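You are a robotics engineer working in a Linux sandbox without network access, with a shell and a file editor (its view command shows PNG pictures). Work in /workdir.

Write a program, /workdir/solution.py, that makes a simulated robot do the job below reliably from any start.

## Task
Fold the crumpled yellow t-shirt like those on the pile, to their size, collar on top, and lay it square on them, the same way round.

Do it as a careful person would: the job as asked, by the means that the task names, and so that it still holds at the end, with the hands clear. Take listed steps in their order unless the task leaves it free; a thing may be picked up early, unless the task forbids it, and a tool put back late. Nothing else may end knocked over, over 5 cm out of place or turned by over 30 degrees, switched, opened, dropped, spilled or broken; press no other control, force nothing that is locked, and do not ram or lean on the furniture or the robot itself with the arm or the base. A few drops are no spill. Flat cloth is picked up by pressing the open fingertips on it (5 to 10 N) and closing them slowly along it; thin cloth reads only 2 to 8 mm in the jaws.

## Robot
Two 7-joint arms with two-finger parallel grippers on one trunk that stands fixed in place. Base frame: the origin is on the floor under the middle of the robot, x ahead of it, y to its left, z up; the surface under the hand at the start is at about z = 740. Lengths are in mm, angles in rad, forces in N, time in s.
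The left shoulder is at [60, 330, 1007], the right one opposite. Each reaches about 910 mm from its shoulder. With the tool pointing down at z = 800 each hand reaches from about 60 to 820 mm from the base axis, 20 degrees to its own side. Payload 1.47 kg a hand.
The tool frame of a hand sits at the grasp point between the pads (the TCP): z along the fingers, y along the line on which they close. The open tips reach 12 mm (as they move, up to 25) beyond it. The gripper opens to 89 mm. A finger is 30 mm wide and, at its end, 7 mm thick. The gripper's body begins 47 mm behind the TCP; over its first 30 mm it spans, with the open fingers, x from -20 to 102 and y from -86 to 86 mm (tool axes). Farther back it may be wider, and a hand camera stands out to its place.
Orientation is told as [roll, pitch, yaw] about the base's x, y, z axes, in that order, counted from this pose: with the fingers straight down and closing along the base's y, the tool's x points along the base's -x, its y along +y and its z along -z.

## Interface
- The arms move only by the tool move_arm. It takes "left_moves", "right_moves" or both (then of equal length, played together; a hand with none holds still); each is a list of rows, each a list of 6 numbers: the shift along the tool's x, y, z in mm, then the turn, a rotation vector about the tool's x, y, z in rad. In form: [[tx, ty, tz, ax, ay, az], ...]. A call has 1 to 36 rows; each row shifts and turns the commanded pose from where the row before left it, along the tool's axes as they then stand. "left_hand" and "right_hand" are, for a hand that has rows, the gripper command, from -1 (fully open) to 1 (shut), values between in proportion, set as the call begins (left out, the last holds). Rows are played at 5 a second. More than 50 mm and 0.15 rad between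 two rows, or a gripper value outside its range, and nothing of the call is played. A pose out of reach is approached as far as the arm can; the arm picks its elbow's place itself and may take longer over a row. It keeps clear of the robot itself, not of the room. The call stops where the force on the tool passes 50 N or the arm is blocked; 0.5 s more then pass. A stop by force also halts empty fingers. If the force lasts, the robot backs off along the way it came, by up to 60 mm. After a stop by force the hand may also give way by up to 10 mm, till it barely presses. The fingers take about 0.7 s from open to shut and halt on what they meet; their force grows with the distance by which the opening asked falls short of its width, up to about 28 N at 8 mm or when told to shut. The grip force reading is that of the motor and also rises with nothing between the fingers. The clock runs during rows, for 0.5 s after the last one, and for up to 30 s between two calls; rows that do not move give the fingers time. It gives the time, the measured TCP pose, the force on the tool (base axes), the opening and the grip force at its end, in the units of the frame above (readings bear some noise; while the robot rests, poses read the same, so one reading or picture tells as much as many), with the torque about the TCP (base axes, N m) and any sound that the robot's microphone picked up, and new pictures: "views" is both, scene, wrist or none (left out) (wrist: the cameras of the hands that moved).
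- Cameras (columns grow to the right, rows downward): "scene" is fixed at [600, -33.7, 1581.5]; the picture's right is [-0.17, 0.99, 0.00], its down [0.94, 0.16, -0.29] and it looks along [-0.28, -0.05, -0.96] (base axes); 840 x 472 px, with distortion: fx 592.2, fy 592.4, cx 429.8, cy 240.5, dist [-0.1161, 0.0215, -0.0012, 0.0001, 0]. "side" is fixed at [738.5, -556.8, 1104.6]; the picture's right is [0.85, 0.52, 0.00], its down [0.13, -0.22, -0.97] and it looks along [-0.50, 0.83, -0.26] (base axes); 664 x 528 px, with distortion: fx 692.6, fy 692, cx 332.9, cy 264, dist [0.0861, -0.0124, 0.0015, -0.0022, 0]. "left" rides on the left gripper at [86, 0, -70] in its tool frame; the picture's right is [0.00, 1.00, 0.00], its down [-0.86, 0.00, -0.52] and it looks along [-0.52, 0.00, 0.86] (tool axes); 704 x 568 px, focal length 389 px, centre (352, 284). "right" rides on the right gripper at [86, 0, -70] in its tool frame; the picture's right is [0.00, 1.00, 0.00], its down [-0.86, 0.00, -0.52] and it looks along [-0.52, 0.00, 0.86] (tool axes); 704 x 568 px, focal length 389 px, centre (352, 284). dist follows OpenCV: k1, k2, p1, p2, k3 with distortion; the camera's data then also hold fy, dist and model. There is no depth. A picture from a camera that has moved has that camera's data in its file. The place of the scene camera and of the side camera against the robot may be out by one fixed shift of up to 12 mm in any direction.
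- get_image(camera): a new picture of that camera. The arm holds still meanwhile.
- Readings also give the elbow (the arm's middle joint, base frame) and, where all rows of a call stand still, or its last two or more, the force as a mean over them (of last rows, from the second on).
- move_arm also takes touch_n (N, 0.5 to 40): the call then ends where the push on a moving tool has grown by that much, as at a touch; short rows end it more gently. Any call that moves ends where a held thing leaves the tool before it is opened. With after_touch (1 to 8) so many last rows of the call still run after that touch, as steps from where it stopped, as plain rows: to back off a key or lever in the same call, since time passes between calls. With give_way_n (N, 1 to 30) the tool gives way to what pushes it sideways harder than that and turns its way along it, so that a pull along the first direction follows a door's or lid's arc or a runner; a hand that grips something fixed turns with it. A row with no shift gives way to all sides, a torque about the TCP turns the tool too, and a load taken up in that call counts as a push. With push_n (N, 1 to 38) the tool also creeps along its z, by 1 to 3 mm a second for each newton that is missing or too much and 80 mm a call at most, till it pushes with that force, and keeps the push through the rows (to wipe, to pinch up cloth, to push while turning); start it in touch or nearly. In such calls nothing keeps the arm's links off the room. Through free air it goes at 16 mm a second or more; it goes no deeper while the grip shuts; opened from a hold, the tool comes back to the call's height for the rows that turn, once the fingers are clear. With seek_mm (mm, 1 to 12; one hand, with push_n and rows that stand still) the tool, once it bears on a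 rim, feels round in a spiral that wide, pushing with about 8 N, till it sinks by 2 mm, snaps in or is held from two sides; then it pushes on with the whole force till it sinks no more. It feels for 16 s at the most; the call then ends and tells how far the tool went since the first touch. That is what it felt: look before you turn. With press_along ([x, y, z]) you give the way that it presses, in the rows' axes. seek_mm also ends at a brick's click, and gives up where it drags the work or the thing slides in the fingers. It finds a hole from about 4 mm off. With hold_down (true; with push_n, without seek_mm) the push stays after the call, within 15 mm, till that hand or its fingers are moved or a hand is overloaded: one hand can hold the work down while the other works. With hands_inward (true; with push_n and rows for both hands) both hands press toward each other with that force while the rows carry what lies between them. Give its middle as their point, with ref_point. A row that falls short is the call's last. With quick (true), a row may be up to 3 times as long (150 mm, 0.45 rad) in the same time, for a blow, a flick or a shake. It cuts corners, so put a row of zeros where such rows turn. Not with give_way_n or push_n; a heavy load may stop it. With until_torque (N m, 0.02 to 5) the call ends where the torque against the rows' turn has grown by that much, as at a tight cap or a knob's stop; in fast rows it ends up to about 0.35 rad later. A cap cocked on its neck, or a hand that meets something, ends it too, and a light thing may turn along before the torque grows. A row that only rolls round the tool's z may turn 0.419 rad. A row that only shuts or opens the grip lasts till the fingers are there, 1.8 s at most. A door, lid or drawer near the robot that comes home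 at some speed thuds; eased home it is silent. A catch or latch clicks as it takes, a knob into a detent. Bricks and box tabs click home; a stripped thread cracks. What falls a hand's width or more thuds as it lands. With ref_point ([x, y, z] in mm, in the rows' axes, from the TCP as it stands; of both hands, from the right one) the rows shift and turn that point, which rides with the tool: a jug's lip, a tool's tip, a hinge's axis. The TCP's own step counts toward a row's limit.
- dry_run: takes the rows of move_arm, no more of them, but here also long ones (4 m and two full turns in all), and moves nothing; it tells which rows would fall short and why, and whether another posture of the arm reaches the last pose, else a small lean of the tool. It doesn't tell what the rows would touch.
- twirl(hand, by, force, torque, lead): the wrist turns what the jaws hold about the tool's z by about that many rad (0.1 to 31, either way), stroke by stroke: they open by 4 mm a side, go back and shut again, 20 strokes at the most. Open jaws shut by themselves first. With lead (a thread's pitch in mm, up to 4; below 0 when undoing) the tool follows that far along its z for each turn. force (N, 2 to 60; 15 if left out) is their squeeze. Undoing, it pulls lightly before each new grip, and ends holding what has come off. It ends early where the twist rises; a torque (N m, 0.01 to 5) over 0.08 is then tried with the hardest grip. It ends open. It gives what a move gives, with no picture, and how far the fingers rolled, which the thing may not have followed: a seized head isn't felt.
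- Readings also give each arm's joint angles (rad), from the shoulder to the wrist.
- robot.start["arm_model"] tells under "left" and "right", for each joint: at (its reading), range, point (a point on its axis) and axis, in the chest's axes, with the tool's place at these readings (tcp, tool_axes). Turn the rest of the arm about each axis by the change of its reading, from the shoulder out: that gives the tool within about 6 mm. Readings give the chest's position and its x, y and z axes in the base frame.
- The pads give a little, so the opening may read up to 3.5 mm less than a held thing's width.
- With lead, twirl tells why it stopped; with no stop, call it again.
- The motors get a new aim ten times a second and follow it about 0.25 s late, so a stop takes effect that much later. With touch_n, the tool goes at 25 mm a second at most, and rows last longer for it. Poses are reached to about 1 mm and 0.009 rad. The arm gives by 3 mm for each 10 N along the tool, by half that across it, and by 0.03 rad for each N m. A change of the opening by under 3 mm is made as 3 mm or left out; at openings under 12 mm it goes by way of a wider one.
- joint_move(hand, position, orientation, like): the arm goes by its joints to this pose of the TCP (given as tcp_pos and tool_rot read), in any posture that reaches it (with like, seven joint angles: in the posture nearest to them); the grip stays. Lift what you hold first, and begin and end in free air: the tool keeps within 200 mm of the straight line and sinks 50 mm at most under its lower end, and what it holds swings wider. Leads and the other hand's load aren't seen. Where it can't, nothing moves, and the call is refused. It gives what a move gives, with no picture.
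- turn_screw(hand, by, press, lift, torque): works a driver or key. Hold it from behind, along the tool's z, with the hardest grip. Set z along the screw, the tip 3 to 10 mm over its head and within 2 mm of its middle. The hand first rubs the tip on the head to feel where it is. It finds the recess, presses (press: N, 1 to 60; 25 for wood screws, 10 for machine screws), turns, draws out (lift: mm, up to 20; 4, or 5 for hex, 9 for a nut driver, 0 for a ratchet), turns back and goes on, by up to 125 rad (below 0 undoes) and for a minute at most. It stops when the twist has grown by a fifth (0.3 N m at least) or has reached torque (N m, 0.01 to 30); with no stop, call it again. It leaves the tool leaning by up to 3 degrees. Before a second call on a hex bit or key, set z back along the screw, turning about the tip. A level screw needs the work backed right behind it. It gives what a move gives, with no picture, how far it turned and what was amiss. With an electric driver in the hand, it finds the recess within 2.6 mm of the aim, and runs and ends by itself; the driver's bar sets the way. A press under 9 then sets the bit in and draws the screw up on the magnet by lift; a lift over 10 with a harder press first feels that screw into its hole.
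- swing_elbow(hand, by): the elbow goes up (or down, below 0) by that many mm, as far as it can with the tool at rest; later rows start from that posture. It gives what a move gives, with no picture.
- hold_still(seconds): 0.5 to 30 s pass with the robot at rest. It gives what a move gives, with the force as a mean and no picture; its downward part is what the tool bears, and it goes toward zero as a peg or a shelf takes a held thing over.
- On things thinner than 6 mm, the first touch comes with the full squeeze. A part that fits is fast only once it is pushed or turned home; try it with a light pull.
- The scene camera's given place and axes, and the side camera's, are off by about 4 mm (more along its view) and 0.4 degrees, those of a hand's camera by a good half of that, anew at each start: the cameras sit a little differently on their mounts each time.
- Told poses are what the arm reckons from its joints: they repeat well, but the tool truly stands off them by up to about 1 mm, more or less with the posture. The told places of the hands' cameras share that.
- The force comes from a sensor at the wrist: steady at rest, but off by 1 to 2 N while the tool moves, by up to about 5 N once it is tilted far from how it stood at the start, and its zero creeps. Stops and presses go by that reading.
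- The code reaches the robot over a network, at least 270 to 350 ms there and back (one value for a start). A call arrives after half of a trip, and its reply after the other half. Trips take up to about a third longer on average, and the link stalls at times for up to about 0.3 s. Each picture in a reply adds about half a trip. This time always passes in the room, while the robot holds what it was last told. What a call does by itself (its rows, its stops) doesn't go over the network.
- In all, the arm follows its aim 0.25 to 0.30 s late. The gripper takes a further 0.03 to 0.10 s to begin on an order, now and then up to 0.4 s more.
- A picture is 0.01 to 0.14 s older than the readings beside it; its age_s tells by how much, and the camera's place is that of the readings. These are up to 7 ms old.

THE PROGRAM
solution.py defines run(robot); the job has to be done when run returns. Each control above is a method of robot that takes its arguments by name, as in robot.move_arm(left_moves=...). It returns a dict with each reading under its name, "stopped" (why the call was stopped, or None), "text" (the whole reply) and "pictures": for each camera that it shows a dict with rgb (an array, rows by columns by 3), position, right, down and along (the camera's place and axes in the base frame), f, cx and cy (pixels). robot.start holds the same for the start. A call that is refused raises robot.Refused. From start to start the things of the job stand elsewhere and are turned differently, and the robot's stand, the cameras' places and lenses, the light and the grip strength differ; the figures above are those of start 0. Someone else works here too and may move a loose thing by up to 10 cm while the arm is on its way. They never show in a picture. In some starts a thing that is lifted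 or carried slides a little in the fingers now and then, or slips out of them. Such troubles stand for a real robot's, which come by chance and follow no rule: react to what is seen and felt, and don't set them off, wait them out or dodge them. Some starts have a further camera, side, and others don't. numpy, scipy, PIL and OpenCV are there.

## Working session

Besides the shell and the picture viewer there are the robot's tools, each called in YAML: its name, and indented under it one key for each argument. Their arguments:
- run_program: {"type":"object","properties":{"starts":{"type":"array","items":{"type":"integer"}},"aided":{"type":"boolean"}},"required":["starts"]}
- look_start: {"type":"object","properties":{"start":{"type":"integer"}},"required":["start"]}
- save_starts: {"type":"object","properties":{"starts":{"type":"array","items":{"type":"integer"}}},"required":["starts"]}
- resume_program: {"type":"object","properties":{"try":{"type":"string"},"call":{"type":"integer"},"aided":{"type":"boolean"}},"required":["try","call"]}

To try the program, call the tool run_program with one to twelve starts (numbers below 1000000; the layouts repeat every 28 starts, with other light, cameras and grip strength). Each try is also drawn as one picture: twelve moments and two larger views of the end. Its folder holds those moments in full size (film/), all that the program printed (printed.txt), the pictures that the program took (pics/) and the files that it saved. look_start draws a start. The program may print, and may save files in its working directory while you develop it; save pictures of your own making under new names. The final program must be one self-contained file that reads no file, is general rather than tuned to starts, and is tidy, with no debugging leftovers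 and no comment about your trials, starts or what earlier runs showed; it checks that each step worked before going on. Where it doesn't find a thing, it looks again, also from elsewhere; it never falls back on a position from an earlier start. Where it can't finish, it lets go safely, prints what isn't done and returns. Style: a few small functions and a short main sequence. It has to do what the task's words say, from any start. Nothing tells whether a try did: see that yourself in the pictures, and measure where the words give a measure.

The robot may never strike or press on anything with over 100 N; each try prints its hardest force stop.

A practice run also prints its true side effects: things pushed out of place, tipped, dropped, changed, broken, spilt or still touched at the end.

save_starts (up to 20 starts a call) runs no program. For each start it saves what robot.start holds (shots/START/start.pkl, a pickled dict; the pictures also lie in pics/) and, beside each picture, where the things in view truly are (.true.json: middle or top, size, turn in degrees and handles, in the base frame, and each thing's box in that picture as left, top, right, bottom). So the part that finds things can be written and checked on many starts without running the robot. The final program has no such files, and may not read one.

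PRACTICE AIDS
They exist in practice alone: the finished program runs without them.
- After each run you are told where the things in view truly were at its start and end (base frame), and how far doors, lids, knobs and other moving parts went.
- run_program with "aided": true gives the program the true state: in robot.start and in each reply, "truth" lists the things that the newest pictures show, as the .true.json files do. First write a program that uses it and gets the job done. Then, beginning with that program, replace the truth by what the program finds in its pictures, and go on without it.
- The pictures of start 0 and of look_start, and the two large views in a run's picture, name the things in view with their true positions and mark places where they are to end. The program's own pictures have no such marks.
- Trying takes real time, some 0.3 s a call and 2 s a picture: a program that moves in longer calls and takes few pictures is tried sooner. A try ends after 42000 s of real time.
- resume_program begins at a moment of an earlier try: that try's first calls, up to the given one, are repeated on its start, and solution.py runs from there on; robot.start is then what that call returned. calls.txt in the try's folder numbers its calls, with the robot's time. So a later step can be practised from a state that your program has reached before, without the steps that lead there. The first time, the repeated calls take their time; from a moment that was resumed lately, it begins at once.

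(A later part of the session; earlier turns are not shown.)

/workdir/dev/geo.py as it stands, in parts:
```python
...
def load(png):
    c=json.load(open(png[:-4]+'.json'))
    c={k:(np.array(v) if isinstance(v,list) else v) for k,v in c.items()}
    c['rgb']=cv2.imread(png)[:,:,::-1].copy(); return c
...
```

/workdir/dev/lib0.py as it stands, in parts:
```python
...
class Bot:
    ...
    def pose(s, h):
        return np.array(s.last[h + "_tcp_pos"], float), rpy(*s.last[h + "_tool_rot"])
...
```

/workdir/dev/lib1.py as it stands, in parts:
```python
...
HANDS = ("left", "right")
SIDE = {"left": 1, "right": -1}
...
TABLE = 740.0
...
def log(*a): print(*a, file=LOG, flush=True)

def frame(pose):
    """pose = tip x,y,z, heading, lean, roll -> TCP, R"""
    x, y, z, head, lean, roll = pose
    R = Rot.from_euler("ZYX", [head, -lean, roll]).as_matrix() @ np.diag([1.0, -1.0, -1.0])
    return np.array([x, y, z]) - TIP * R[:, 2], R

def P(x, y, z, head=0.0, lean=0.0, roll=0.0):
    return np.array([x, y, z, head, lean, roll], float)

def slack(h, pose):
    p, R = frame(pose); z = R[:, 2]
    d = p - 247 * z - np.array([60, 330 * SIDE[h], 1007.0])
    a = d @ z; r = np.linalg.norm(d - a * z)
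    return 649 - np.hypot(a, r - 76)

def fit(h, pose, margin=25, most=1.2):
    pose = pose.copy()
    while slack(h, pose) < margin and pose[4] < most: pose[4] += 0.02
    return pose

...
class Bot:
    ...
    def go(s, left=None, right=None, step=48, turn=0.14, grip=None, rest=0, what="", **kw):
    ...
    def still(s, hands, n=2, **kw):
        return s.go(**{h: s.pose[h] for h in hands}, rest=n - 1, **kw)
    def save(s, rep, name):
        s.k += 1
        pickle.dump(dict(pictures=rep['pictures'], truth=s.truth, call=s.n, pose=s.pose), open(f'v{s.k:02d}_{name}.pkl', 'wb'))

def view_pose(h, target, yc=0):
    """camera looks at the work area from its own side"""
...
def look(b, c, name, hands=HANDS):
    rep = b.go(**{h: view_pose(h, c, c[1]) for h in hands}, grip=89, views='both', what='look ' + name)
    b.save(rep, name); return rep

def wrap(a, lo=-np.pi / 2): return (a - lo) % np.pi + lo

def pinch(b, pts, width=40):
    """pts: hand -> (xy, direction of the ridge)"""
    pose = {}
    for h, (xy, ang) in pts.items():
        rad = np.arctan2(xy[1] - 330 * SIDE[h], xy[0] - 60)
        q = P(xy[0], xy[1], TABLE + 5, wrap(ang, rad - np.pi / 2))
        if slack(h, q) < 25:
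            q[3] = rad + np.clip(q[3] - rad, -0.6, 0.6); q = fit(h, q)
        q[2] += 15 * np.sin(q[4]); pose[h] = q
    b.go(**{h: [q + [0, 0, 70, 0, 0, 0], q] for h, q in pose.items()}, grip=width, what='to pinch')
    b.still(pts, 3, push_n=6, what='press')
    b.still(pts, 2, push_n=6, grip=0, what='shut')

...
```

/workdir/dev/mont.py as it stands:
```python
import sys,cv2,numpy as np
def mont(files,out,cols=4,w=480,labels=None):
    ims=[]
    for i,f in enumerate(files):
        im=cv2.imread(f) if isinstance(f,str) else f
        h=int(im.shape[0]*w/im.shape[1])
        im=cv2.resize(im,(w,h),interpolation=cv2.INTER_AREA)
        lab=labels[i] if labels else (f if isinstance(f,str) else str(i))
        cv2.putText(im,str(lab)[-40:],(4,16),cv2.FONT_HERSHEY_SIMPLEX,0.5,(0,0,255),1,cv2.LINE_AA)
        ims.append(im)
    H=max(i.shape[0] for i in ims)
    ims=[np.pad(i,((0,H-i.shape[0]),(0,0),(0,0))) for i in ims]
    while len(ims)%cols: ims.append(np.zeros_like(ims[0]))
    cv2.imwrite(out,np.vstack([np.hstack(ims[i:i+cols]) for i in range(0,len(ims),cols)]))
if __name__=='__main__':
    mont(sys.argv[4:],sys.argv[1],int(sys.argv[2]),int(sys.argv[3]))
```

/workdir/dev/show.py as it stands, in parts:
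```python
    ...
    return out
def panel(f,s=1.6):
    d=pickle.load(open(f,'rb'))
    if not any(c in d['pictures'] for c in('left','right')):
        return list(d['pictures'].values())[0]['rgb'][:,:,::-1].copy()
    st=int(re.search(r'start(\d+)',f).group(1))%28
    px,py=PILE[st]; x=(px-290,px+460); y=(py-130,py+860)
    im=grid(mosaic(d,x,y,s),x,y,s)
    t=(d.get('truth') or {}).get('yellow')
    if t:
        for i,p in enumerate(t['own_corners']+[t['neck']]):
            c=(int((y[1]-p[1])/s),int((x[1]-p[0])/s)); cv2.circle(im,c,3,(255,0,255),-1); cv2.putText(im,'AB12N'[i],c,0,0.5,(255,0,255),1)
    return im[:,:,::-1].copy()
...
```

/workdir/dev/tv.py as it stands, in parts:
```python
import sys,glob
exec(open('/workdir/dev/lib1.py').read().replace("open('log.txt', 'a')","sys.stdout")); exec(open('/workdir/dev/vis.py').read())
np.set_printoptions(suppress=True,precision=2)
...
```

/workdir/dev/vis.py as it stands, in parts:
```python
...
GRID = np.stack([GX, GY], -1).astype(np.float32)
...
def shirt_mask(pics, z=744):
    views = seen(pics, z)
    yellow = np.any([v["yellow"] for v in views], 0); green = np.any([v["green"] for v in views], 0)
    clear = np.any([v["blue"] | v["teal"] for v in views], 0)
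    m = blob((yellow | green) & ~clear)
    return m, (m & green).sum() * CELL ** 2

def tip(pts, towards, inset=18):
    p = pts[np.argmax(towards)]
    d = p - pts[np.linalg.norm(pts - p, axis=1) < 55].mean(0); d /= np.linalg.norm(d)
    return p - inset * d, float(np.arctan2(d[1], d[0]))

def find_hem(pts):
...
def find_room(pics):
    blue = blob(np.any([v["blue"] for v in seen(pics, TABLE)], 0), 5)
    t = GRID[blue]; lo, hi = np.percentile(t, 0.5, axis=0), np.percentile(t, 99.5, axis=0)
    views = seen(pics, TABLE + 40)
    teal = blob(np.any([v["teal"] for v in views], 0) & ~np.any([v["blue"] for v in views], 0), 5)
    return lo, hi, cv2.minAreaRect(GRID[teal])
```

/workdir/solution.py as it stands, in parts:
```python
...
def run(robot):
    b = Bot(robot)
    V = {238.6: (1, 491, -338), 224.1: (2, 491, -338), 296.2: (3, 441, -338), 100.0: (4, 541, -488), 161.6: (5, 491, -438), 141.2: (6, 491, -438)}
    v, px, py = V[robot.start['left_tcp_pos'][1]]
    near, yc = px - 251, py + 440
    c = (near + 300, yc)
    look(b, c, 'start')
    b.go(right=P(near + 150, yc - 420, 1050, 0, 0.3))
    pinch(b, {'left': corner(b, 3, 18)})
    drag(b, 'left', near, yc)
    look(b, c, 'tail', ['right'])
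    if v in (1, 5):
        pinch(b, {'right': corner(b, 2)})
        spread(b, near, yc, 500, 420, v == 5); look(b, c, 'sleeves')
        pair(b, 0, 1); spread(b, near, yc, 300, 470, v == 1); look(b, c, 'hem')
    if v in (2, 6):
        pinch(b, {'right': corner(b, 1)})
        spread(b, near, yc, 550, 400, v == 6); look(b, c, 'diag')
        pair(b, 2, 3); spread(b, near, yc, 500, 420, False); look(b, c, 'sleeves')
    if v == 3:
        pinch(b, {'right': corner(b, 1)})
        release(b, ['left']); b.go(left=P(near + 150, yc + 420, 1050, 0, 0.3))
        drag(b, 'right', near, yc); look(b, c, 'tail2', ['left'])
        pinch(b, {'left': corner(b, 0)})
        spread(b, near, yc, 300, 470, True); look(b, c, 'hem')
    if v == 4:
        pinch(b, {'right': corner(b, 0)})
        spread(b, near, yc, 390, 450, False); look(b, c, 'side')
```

```bash
cd /workdir && python3 - <<'E'
s=open('dev/lib1.py').read()
s=s.replace("""        pickle.dump(dict(pictures=rep['pictures'], truth""","""        pics = {c: dict(p, rgb=cv2.imencode('.jpg', p['rgb'], [1, 97])[1]) for c, p in rep['pictures'].items()}
        pickle.dump(dict(pictures=pics, truth""")
s=s.replace("views='both', what='look '","views='wrist', what='look '")
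s=s[:s.index('def pinch')]
open('dev/lib1.py','w').write(s)
s=open('dev/show.py').read()
s=s.replace("def panel(f,s=1.6):\n    d=pickle.load(open(f,'rb'))","""def lp(f):
    d=pickle.load(open(f,'rb'))
    for p in d['pictures'].values():
        if p['rgb'].ndim<3: p['rgb']=cv2.imdecode(p['rgb'],1)
    return d
def panel(f,s=1.6):
    d=lp(f)""").replace("x=(px-290,px+460); y=(py-130,py+860)","x=(px-290,px+370); y=(py-130,py+800)")
open('dev/show.py','w').write(s)
E
cat > dev/mk.sh <<'E'
#!/bin/bash
cat /workdir/dev/lib1.py /workdir/dev/vis.py "$@" > /workdir/solution.py
E
cat > dev/e4.py <<'E'
def U(a): return np.array([np.cos(a), np.sin(a)])
def ang(v): return float(np.arctan2(v[1], v[0]))
def UP(z): return np.array([0, 0, z, 0, 0, 0.0])

def pinch_pose(h, xy, ridge):
    rad = np.arctan2(xy[1] - 330 * SIDE[h], xy[0] - 60)
    q = P(xy[0], xy[1], TABLE + 6, wrap(ridge, rad - np.pi / 2))
    if slack(h, q) < 15:
        q[3] = rad + np.clip(q[3] - rad, -0.7, 0.7); q = fit(h, q, 15)
    q[2] += 15 * np.sin(q[4])
    return q

def pinch(b, pose, width=40, push=6):
    b.go(**{h: [q + UP(80), q] for h, q in pose.items()}, grip=width, what='to pinch')
    b.still(pose, 3, push_n=push, what='press')
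    b.still(pose, 1, push_n=push, grip=0, what='shut')

def release(b, hands, width=30, back=0):
    b.still(hands, 1, grip=width, what='open')
    if back: b.go(**{h: [b.pose[h] - back * np.r_[frame(b.pose[h])[1][:, 2], 0, 0, 0], b.pose[h] - back * np.r_[frame(b.pose[h])[1][:, 2], 0, 0, 0] + UP(60)] for h in hands}, what='up')
    else: b.go(**{h: b.pose[h] + UP(90) for h in hands}, what='up')

LAY = np.array([(0, 1.04), (0.22, 0.94), (0.44, 0.79), (0.70, 0.57), (0.90, 0.36), (1.03, 0.15), (1.08, 0.04)])

def spread(b, room, drop, end, shake=0, back=4):
    near, yc = room
    w = np.linalg.norm((b.pose['left'] - b.pose['right'])[:2]) - 10
    x0 = max(end - 1.08 * drop, 190)
    def at(h, x, z, lean=0.2): return fit(h, P(x, yc + SIDE[h] * w / 2, TABLE + z, 0, lean))
    b.go(**{h: [b.pose[h] + UP(80), at(h, max(x0, 300), drop * 1.04)] for h in HANDS}, what='lift')
    b.go(**{h: b.pose[h] + [0, SIDE[h] * 120, 0, 0, 0, 0] for h in HANDS}, step=5, touch_n=3, what='stretch')
    w = b.pose['left'][1] - b.pose['right'][1] - back
    log('width', w)
    if shake:
        z = drop * 1.04 + 30; x = max(x0, 300)
        seq = {1: [(0, 0), (0, 80), (0, 0), (0, 80), (0, 0), (0, 80), (0, 0)], 2: [(0, 0), (90, 0), (0, 0), (90, 0), (0, 0), (90, 0), (0, 0)]}[shake]
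        b.go(**{h: [at(h, x + dx, z + dz) for dx, dz in seq] for h in HANDS}, step=140, turn=0.4, quick=True, rest=3, what='shake')
    b.go(**{h: at(h, x0, drop * 1.04) for h in HANDS}, rest=2, what='back'); b.save(b.r.get_image(camera='side'), 'hang')
    path = {h: [at(h, x0 + t / 1.08 * (end - x0), z * drop) for t, z in LAY[1:]] for h in HANDS}
    for h in HANDS: path[h][-1][1] -= SIDE[h] * 4
    b.go(**path, step=40, what='lay')
    release(b, HANDS)

def pair(b, a, c, width=40):
    if a[0][1] < c[0][1]: a, c = c, a
    pinch(b, {'left': pinch_pose('left', *a), 'right': pinch_pose('right', *c)}, width)

def outline(b, c, name, hands=HANDS):
    m, g = shirt_mask(look(b, c, name, hands)['pictures']); pts = GRID[m]
    log('area', m.sum() * 4, 'green', g); return pts, g

def fold(b, moves, height, roll=0.0, zend=14, width=40, push=6, back=0):
    """moves: hand -> (pick xy, ridge, place xy)"""
    pinch(b, {h: pinch_pose(h, p, r) for h, (p, r, q) in moves.items()}, width, push)
    path = {}
    for h, (p, r, q) in moves.items():
        a = b.pose[h].copy(); d = (q - p) / np.linalg.norm(q - p)
        e = P(q[0], q[1], TABLE + zend, a[3], 0, 0)
        e[5] = -roll * (d @ U(a[3] + np.pi / 2)); e[4] = -roll * (d @ U(a[3]))
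        if slack(h, e) < 15: e[3] = a[3] if abs(a[3]) < 0.8 else e[3]
        path[h] = [fit(h, a + t * (e - a) + UP(z * height), 15) for t, z in ((0.1, 0.3), (0.4, 0.95), (0.6, 0.95), (0.9, 0.35), (1, 0))]
    b.go(**path, step=30, what='fold')
    release(b, list(moves), back=back)

def run(robot):
    b = Bot(robot)
    STARTS = {161.6: 0, 238.6: 1, 218.8: 2, 126.1: 3, 100.0: 4, 224.1: 5, 387.1: 6, 471.9: 7, 141.2: 8, 166.2: 9, 57.3: 10, 183.8: 11, 296.2: 12, 172.5: 13}
    k = STARTS[robot.start['left_tcp_pos'][1]]
    shake = k % 3; roll = (0, 0.7)[k // 3 % 2]; T = k % 4
    m, _ = shirt_mask(robot.start['pictures'])
    rep = look(b, (520, GRID[m].mean(0)[1] - 100), 'start')
    lo, hi, rect = find_room(rep['pictures']); pile = np.array(rect[0]); log(lo, hi, rect)
    near = pile[0] - 251; yc = float(np.clip(0, pile[1] + 410, pile[1] + 550)); room = near, yc; c = (near + 280, yc)
    pts = GRID[shirt_mask(rep['pictures'])[0]]
    y0 = max(pile[1] + 170, -200); x = min(near + 240, 520)
    b.go(right=P(380, min(y0 - 250, -250), 1100, 0.8, 0.3))
    pinch(b, {'left': pinch_pose('left', *tip(pts, np.linalg.norm(pts - pts.mean(0), axis=1)))})
    b.go(left=[b.pose['left'] + UP(100), fit('left', P(x, y0, TABLE + 610, -0.9, 1.0), most=1.5)], rest=2, what='lift')
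    b.go(left=[fit('left', P(x, y0 + t * 640, TABLE + z * 590, -0.9, z)) for t, z in LAY[1:5]], step=40, what='drag')
    pts, _ = outline(b, (x, y0 + 220), 'tail', ['right'])
    pinch(b, {'right': pinch_pose('right', *tip(pts, np.linalg.norm(pts - b.pose['left'][:2], axis=1)))})
    spread(b, room, 390, near + 420)
    pts, _ = outline(b, c, 'diag')
    held = [pts[np.argmax(pts @ [0.3, s])] for s in (1, -1)]
    far = tip(pts, np.minimum(*[np.linalg.norm(pts - q, axis=1) for q in held]) - pts[:, 0])
    s = 1 if np.linalg.norm(held[0] - far[0]) > np.linalg.norm(held[1] - far[0]) else -1
    pair(b, far, tip(pts, pts @ [0.3, s]))
    spread(b, room, 400, near + 450)
    pts, g = outline(b, c, 'sleeves')
    hem = find_hem(pts); log(hem)
    if not hem or hem['fill'] < 0.95: return
    pair(b, *[tip(pts, np.where((pts - hem['middle']) @ hem['up'] < 100, pts @ (s * hem['across'] - hem['up']), -1e9), 20) for s in (1, -1)])
    spread(b, room, 465, near + 480, shake)
    pts, g = outline(b, c, 'hem')
    hem = find_hem(pts); log(hem)
    if not hem or hem['fill'] < 0.95: return
    o, up, n = hem['middle'], hem['up'], hem['across']; n = n * np.sign(n[1]); w = hem['width'] / 2
    for h in HANDS:
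        s = SIDE[h]; d = n * s
        u, v = (pts - o) @ up, (pts - o) @ d
        i = np.argmax(np.where(u > 250, v, 0)); mm = v[i] - 14
        fold(b, {h: (o + u[i] * up + mm * d, ang(up), o + u[i] * up + (2 * 103 - mm + 12) * d)}, 0.8 * (mm - 103), roll, 22, back=30 * (roll > 0))
        pts, g = outline(b, c, 'sleeve_' + h)
        u, v = (pts - o) @ up, (pts - o) @ d
        mm = np.percentile(v[(u > 10) & (u < 50)], 99) - 10
        fold(b, {h: (o + 25 * up + mm * d, ang(up), o + 25 * up + (2 * 96 - (w - 10) + 12) * d)}, 45, roll, 14, back=30 * (roll > 0))
        pts, g = outline(b, c, 'corner_' + h)
    u, v = (pts - o) @ up, (pts - o) @ n
    moves = {}
    for h in HANDS:
        s = SIDE[h]
        top = u[np.abs(v * s - 85) < 10].max(); edge = (v * s)[np.abs(u - top + 25) < 10].max()
        if k % 2: p = o + (top - 25) * up + s * n * (edge - 14); r = ang(up); du = u.max() - top + 25
        else: p = o + (top - 14) * up + s * n * (edge - 25); r = ang(n); du = u.max() - top + 14
        moves[h] = (p, r, p - up * ((p - o) @ up - du - 0))
    if k % 2 == 0:
        global pinch_pose
        old = pinch_pose
        def pinch_pose(h, xy, r): return P(xy[0], xy[1], TABLE + 8, wrap(r, 0 if h == 'left' else -np.pi))
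    fold(b, moves, 190, 0, 30)
    if k % 2 == 0: pinch_pose = old
    pts, g = outline(b, c, 'half')
    u, v = (pts - o) @ up, (pts - o) @ n
    mid = np.abs(v - np.median(v)) < 30; um = (u.min() + u.max()) / 2; vm = np.median(v)
    if T in (0, 1):
        p = o + (u[mid].max() - (16, 22)[T]) * up + vm * n; q = pinch_pose('right', p, ang(n)); d = np.array([-1, 0]); L = 240
    elif T == 2:
        p = o + um * up + (v[np.abs(u - um) < 30].min() + 18) * n; q = pinch_pose('right', p, ang(up)); d = np.array([0, -1]); L = 215
    else:
        p = o + (u[mid].min() + 18) * up + vm * n; q = pinch_pose('right', p, ang(n)); d = np.array([1, 0]); L = 240
    b.go(left=P(400, yc + 350, 1100, -0.8, 0.3))
    pinch(b, {'right': q}, (50, 64, 55, 55)[T], 8)
    e = pile + d * (L / 2 - 15); q = b.pose['right']
    b.go(right=[q + np.r_[-d * 60, 150, 0, 0, 0], q + np.r_[-d * 100, L + 70, 0, 0, 0]], step=35, what='lift'); b.save(b.r.get_image(camera='side'), 'carry')
    b.go(right=[fit('right', P(*(e - d * (1.08 - t) * L * 0.92), 783 + 6 + z * (L - 15), q[3], 0, 0)) for t, z in LAY], step=35, what='lay')
    release(b, ['right'])
    b.save(b.go(right=view_pose('right', pile + [0, 150]), grip=89, views='wrist'), 'end')
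E
sed -i 's/^    b = Bot(robot)$/    global pinch_pose\n    b = Bot(robot)/; /^        global pinch_pose$/d' dev/e4.py
dev/mk.sh dev/e4.py; python3 -m py_compile solution.py
```

```text
(no output)
```

run_program:
  starts: [0,1,2,3,4,5,6,7,8,9,10,11]
  aided: true

```text
start 0: the program ran to its end; ended at 246 s after 86 calls; force stops 0; side effects: none; picture: runs/006_start0/film.png
truly, at the start (base frame, mm): yellow t-shirt middle [562.0, -3.0, 766.0], its own corners (two of the hem, then the upper outer ends) [[510.0, -34.0, 746.0], [530.0, 16.0, 742.0], [576.0, -35.0, 741.0], [540.0, 141.0, 747.0]], the middle of its top edge [596.0, 40.0, 742.0], 20% lying open
truly, at the end (base frame, mm): yellow t-shirt middle [486.0, -440.0, 801.0], its own corners (two of the hem, then the upper outer ends) [[626.0, -387.0, 824.0], [598.0, -495.0, 792.0], [551.0, -528.0, 782.0], [477.0, -377.0, 782.0]], the middle of its top edge [592.0, -458.0, 817.0], 27% lying open

start 1: the program ran to its end; ended at 86 s after 30 calls; force stops 0; side effects: none; picture: runs/006_start1/film.png
truly, at the start (base frame, mm): yellow t-shirt middle [471.0, 67.0, 766.0], its own corners (two of the hem, then the upper outer ends) [[419.0, 37.0, 746.0], [439.0, 87.0, 742.0], [485.0, 35.0, 741.0], [450.0, 211.0, 747.0]], the middle of its top edge [506.0, 110.0, 742.0], 20% lying open; folded teal t-shirt middle [491.0, -338.0, 771.0], turned -89.0 degrees; folded grey t-shirt middle [489.0, -346.0, 750.0], turned -91.0 degrees
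truly, at the end (base frame, mm): yellow t-shirt middle [685.0, -5.0, 754.0], its own corners (two of the hem, then the upper outer ends) [[682.0, -117.0, 765.0], [492.0, -163.0, 745.0], [605.0, -66.0, 763.0], [683.0, 232.0, 743.0]], the middle of its top edge [670.0, 7.0, 762.0], 34% lying open

start 2: the program ran to its end; ended at 248 s after 87 calls; force stops 0; side effects: none; picture: runs/006_start2/film.png
truly, at the start (base frame, mm): yellow t-shirt middle [632.0, 141.0, 766.0], its own corners (two of the hem, then the upper outer ends) [[574.0, 125.0, 746.0], [606.0, 168.0, 742.0], [638.0, 107.0, 741.0], [648.0, 287.0, 747.0]], the middle of its top edge [676.0, 175.0, 742.0], 21% lying open; folded teal t-shirt middle [541.0, -338.0, 771.0], turned -89.0 degrees; folded grey t-shirt middle [539.0, -346.0, 750.0], turned -91.0 degrees
truly, at the end (base frame, mm): yellow t-shirt middle [522.0, -316.0, 790.0], its own corners (two of the hem, then the upper outer ends) [[638.0, -138.0, 750.0], [580.0, -323.0, 790.0], [510.0, -460.0, 798.0], [529.0, -167.0, 752.0]], the middle of its top edge [508.0, -361.0, 814.0], 31% lying open

start 3: the program ran to its end; ended at 81 s after 30 calls; force stops 0; side effects: none; picture: runs/006_start3/film.png
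truly, at the start (base frame, mm): yellow t-shirt middle [516.0, -102.0, 766.0], its own corners (two of the hem, then the upper outer ends) [[456.0, -105.0, 746.0], [497.0, -70.0, 742.0], [513.0, -137.0, 741.0], [565.0, 35.0, 747.0]], the middle of its top edge [567.0, -80.0, 742.0], 20% lying open; folded teal t-shirt middle [491.0, -538.0, 771.0], turned -89.0 degrees
truly, at the end (base frame, mm): yellow t-shirt middle [685.0, -92.0, 756.0], its own corners (two of the hem, then the upper outer ends) [[663.0, -193.0, 767.0], [513.0, -224.0, 745.0], [601.0, -91.0, 765.0], [697.0, 161.0, 751.0]], the middle of its top edge [674.0, -97.0, 766.0], 31% lying open

start 4: the program ran to its end; ended at 86 s after 30 calls; force stops 0; side effects: none; picture: runs/006_start4/film.png
truly, at the start (base frame, mm): yellow t-shirt middle [522.0, -3.0, 766.0], its own corners (two of the hem, then the upper outer ends) [[470.0, -31.0, 746.0], [492.0, 18.0, 742.0], [535.0, -35.0, 741.0], [507.0, 143.0, 747.0]], the middle of its top edge [559.0, 40.0, 742.0], 20% lying open; folded teal t-shirt middle [541.0, -488.0, 771.0], turned -89.0 degrees; folded grey t-shirt middle [539.0, -496.0, 750.0], turned -91.0 degrees
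truly, at the end (base frame, mm): yellow t-shirt middle [732.0, -67.0, 754.0], its own corners (two of the hem, then the upper outer ends) [[728.0, -181.0, 773.0], [577.0, -225.0, 754.0], [662.0, -167.0, 784.0], [730.0, 182.0, 749.0]], the middle of its top edge [733.0, -63.0, 751.0], 34% lying open

start 5: the program ran to its end; ended at 249 s after 87 calls; force stops 0; side effects: none; picture: runs/006_start5/film.png
truly, at the start (base frame, mm): yellow t-shirt middle [496.0, 166.0, 766.0], its own corners (two of the hem, then the upper outer ends) [[440.0, 145.0, 746.0], [469.0, 191.0, 742.0], [505.0, 132.0, 741.0], [501.0, 312.0, 747.0]], the middle of its top edge [538.0, 202.0, 742.0], 20% lying open; folded teal t-shirt middle [491.0, -338.0, 771.0], turned -89.0 degrees; folded grey t-shirt middle [489.0, -346.0, 750.0], turned -91.0 degrees
truly, at the end (base frame, mm): yellow t-shirt middle [468.0, -328.0, 803.0], its own corners (two of the hem, then the upper outer ends) [[475.0, -266.0, 815.0], [466.0, -354.0, 807.0], [558.0, -402.0, 782.0], [563.0, -275.0, 798.0]], the middle of its top edge [538.0, -330.0, 783.0], 24% lying open

start 6: the program ran to its end; ended at 55 s after 30 calls; force stops 0; side effects: none; picture: runs/006_start6/film.png
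truly, at the start (base frame, mm): yellow t-shirt middle [533.0, 54.0, 766.0], its own corners (two of the hem, then the upper outer ends) [[479.0, 29.0, 746.0], [504.0, 77.0, 742.0], [544.0, 21.0, 741.0], [526.0, 200.0, 747.0]], the middle of its top edge [572.0, 94.0, 742.0], 21% lying open; folded teal t-shirt middle [541.0, -338.0, 771.0], turned -89.0 degrees; folded grey t-shirt middle [539.0, -346.0, 750.0], turned -91.0 degrees
truly, at the end (base frame, mm): yellow t-shirt middle [505.0, -105.0, 762.0], its own corners (two of the hem, then the upper outer ends) [[449.0, -122.0, 747.0], [501.0, -108.0, 742.0], [504.0, -147.0, 741.0], [556.0, 52.0, 746.0]], the middle of its top edge [575.0, -79.0, 742.0], 25% lying open; folded teal t-shirt middle [541.0, -338.0, 771.0], turned -89.0 degrees; folded grey t-shirt middle [539.0, -346.0, 750.0], turned -91.0 degrees

start 7: the program ran to its end; ended at 57 s after 33 calls; force stops 0; side effects: none; picture: runs/006_start7/film.png
truly, at the start (base frame, mm): yellow t-shirt middle [487.0, 427.0, 766.0], its own corners (two of the hem, then the upper outer ends) [[428.0, 420.0, 746.0], [467.0, 458.0, 742.0], [487.0, 392.0, 741.0], [527.0, 568.0, 747.0]], the middle of its top edge [537.0, 453.0, 742.0], 20% lying open; folded teal t-shirt middle [441.0, -88.0, 771.0], turned -89.0 degrees; folded grey t-shirt middle [439.0, -96.0, 750.0], turned -91.0 degrees
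truly, at the end (base frame, mm): yellow t-shirt middle [487.0, 427.0, 766.0], its own corners (two of the hem, then the upper outer ends) [[428.0, 420.0, 746.0], [467.0, 458.0, 742.0], [487.0, 392.0, 741.0], [527.0, 568.0, 747.0]], the middle of its top edge [537.0, 453.0, 742.0], 20% lying open

start 8: the program ran to its end; ended at 241 s after 87 calls; force stops 0; side effects: none; picture: runs/006_start8/film.png
truly, at the start (base frame, mm): yellow t-shirt middle [483.0, -25.0, 766.0], its own corners (two of the hem, then the upper outer ends) [[427.0, -44.0, 746.0], [456.0, 0.0, 742.0], [491.0, -59.0, 741.0], [492.0, 120.0, 747.0]], the middle of its top edge [526.0, 10.0, 742.0], 20% lying open; folded teal t-shirt middle [491.0, -438.0, 771.0], turned -89.0 degrees; folded grey t-shirt middle [489.0, -446.0, 750.0], turned -91.0 degrees
truly, at the end (base frame, mm): yellow t-shirt middle [493.0, -433.0, 799.0], its own corners (two of the hem, then the upper outer ends) [[639.0, -408.0, 772.0], [616.0, -410.0, 766.0], [526.0, -504.0, 785.0], [536.0, -331.0, 750.0]], the middle of its top edge [488.0, -443.0, 817.0], 25% lying open

start 9: the program ran to its end; ended at 96 s after 30 calls; force stops 0; side effects: none; picture: runs/006_start9/film.png
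truly, at the start (base frame, mm): yellow t-shirt middle [428.0, -56.0, 766.0], its own corners (two of the hem, then the upper outer ends) [[374.0, -81.0, 746.0], [398.0, -33.0, 742.0], [439.0, -89.0, 741.0], [420.0, 90.0, 747.0]], the middle of its top edge [466.0, -15.0, 742.0], 20% lying open
truly, at the end (base frame, mm): yellow t-shirt middle [638.0, -74.0, 753.0], its own corners (two of the hem, then the upper outer ends) [[622.0, -177.0, 775.0], [464.0, -248.0, 751.0], [570.0, -199.0, 760.0], [641.0, 192.0, 754.0]], the middle of its top edge [617.0, -70.0, 753.0], 36% lying open

start 10: the program ran to its end; ended at 60 s after 30 calls; force stops 0; side effects: child tee on the floor; picture: runs/006_start10/film.png
truly, at the start (base frame, mm): yellow t-shirt middle [554.0, -242.0, 766.0], its own corners (two of the hem, then the upper outer ends) [[500.0, -268.0, 746.0], [524.0, -219.0, 742.0], [565.0, -275.0, 741.0], [545.0, -96.0, 747.0]], the middle of its top edge [592.0, -201.0, 742.0], 20% lying open; folded teal t-shirt middle [491.0, -638.0, 771.0], turned -89.0 degrees; folded grey t-shirt middle [489.0, -646.0, 750.0], turned -91.0 degrees
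truly, at the end (base frame, mm): yellow t-shirt middle [489.0, 421.0, 20.0], its own corners (two of the hem, then the upper outer ends) [[474.0, 444.0, 11.0], [396.0, 412.0, 2.0], [611.0, 408.0, 1.0], [439.0, 429.0, 60.0]], the middle of its top edge [468.0, 499.0, 4.0], 24% lying open; folded teal t-shirt middle [491.0, -638.0, 771.0], turned -89.0 degrees; folded grey t-shirt middle [489.0, -646.0, 750.0], turned -91.0 degrees

start 11: the program ran to its end; ended at 252 s after 87 calls; force stops 0; side effects: none; picture: runs/006_start11/film.png
truly, at the start (base frame, mm): yellow t-shirt middle [583.0, -15.0, 766.0], its own corners (two of the hem, then the upper outer ends) [[525.0, -28.0, 746.0], [559.0, 13.0, 742.0], [588.0, -49.0, 741.0], [606.0, 130.0, 747.0]], the middle of its top edge [629.0, 17.0, 742.0], 20% lying open; folded teal t-shirt middle [491.0, -438.0, 771.0], turned -89.0 degrees; folded grey t-shirt middle [489.0, -446.0, 750.0], turned -91.0 degrees
truly, at the end (base frame, mm): yellow t-shirt middle [516.0, -449.0, 808.0], its own corners (two of the hem, then the upper outer ends) [[494.0, -423.0, 816.0], [544.0, -466.0, 821.0], [545.0, -474.0, 782.0], [489.0, -420.0, 812.0]], the middle of its top edge [533.0, -430.0, 843.0], 18% lying open
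```

```bash
cd /workdir
python3 dev/show.py /tmp/a.png 5 390 $(for n in diag sleeves hem corner_right half; do for s in 0 2 5 8 11; do ls runs/006_start$s/v*_$n.pkl; done; done);  grep -h -A2 -B1 '!' runs/006_start{6,7,10}/log.txt | grep -v truth | cut -c1-260 | head -40
```

```text
[1] look start t=2.8 real=4 | l [495, 279, 1106] [-2.38, 0.16, -0.0] F[0.0, 0.0, -0.2] o88.8 | r [451, -159, 1128] [2.36, 0.17, -0.0] F[0.0, 0.1, -0.1] o88.8
      ! left hand out of reach, approached as far as the arm can: row 6 (row 6: joint 7 at its end (1 is at the shoulder); short by 5.0 mm and 0.017 rad)
[ 306. -500.] [990. 286.] ((540.2275390625, -335.2394104003906), (229.7655029296875, 207.7709197998047), 1.2730300426483154)
--
[3] to pinch t=9.2 real=9 | l [496, 280, 1104] [-2.38, 0.16, -0.0] F[0.2, 0.2, -0.2] o40.5
      ! left hand out of reach, approached as far as the arm can: row 1 (row 1: joint 7 at its end (1 is at the shoulder); short by 31.0 mm and 0.105 rad)
[4] press t=10.6 real=10 | l [495, 279, 1096] [-2.37, 0.16, -0.0] F[0.3, -0.2, -0.5] o40.5
--
[6] lift t=13.1 real=13 | l [495, 279, 1104] [-2.37, 0.16, -0.0] F[0.2, -0.1, -0.5] o0.0
      ! left hand out of reach, approached as far as the arm can: row 1 (row 1: the arm would meet the robot's body; short by 23.0 mm and 0.0 rad)
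[7] drag t=14.2 real=14 | l [495, 279, 1104] [-2.37, 0.16, -0.0] F[0.1, -0.3, -0.4] o0.0
      ! left hand out of reach, approached as far as the arm can: row 1 (row 1: joint 7 at its end (1 is at the shoulder); short by 20.0 mm and 0.105 rad)
[8] look tail t=16.4 real=17 | r [520, -146, 1212] [1.57, 0.33, -0.0] F[-0.4, -0.2, 0.6] o88.8
--
[12] lift t=23.7 real=162 | l [495, 279, 1104] [-2.37, 0.16, -0.0] F[0.2, -0.1, -0.3] o0.0 | r [552, -60, 779] [1.94, -0.0, 0.0] F[-0.1, -0.1, -0.3] o4.4
      ! left hand out of reach, approached as far as the arm can: row 1 (row 1: the arm would meet the robot's body; short by 40.0 mm and 0.0 rad)
[13] stretch t=29.4 real=345 | l [495, 399, 1104] [-2.37, 0.16, -0.0] F[0.1, -0.2, -0.1] o0.0 | r [552, -180, 779] [1.94, -0.0, 0.0] F[0.1, 0.1, -0.3] o4.4
--
[14] back t=31.0 real=397 | l [460, 391, 1110] [-1.98, 0.17, 0.0] F[0.2, -0.1, -0.4] o0.0 | r [493, -188, 861] [1.5, 0.04, -0.0] F[0.2, 0.2, -0.3] o4.4
      ! left hand out of reach, approached as far as the arm can: row 4 (row 4: the arm would meet the robot's body; short by 12.0 mm and 0.14 rad)
[15] lay t=32.5 real=450 | l [460, 392, 1111] [-1.98, 0.17, 0.0] F[0.2, -0.1, -0.4] o0.0 | r [485, -189, 877] [1.41, 0.05, -0.0] F[0.0, -0.1, -0.4] o4.4
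      ! left hand out of reach, approached as far as the arm can: row 1 (row 1: the arm would meet the robot's body; short by 6.0 mm and 0.14 rad)
[16] open t=34.0 real=488 | l [460, 392, 1111] [-1.98, 0.17, 0.0] F[0.1, -0.1, -0.4] o29.9 | r [485, -189, 877] [1.41, 0.05, -0.0] F[-0.1, -0.2, 0.0] o30.4
--
[17] up t=35.0 real=509 | l [460, 392, 1111] [-1.98, 0.17, 0.0] F[0.0, 0.2, -0.2] o29.9 | r [485, -189, 922] [1.41, 0.05, -0.0] F[-0.2, 0.1, -0.1] o30.4
      ! left hand out of reach, approached as far as the arm can: row 1 (row 1: the arm would meet the robot's body; short by 45.0 mm and 0.0 rad)
[18] look diag t=36.6 real=512 | l [460, 392, 1111] [-1.98, 0.17, 0.0] F[0.4, -0.1, -0.1] o88.8 | r [496, -182, 962] [1.43, 0.09, -0.0] F[0.0, -0.1, -0.3] o88.8
      ! left hand out of reach, approached as far as the arm can: row 1 (row 1: joint 7 at its end (1 is at the shoulder); short by 26.0 mm and 0.07 rad)
area 36036 green 0.0
[19] to pinch t=38.5 real=514 | l [459, 392, 1111] [-1.98, 0.17, 0.0] F[0.4, 0.0, -0.3] o40.0 | r [487, -175, 950] [1.3, 0.08, -0.0] F[0.1, 0.0, 0.0] o40.5
      ! left hand out of reach, approached as far as the arm can: row 1 (row 1: the arm would meet the robot's body; short by 47.0 mm and 0.017 rad)
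[20] press t=40.0 real=515 | l [460, 391, 1102] [-1.98, 0.17, 0.0] F[0.3, -0.2, -0.2] o40.0 | r [487, -175, 942] [1.3, 0.08, -0.0] F[-0.1, 0.0, -0.2] o40.5
--
[22] lift t=42.5 real=518 | l [459, 390, 1111] [-1.98, 0.17, 0.0] F[-0.2, 0.0, -0.3] o0.0 | r [487, -174, 980] [1.3, 0.08, -0.0] F[-0.1, 0.1, -0.3] o0.0
      ! left hand out of reach, approached as far as the arm can: row 1 (row 1: the arm would meet the robot's body; short by 30.0 mm and 0.0 rad)
[23] stretch t=48.1 real=523 | l [459, 510, 1111] [-1.98, 0.17, 0.0] F[0.1, -0.1, -0.3] o0.0 | r [487, -294, 980] [1.3, 0.08, -0.0] F[-0.1, 0.1, -0.1] o0.0
--
[24] back t=49.4 real=525 | l [444, 507, 1117] [-1.79, 0.17, 0.0] F[0.1, 0.1, -0.2] o0.0 | r [463, -298, 1004] [1.12, 0.1, 0.0] F[0.0, 0.2, 0.2] o0.0
      ! left hand out of reach, approached as far as the arm can: row 2 (row 2: the arm would meet the robot's body; short by 6.0 mm and 0.07 rad)
[25] lay t=50.9 real=527 | l [444, 507, 1117] [-1.8, 0.17, 0.0] F[0.0, 0.1, -0.4] o0.0 | r [459, -301, 1011] [1.04, 0.11, -0.0] F[0.1, 0.0, -0.6] o0.0
```

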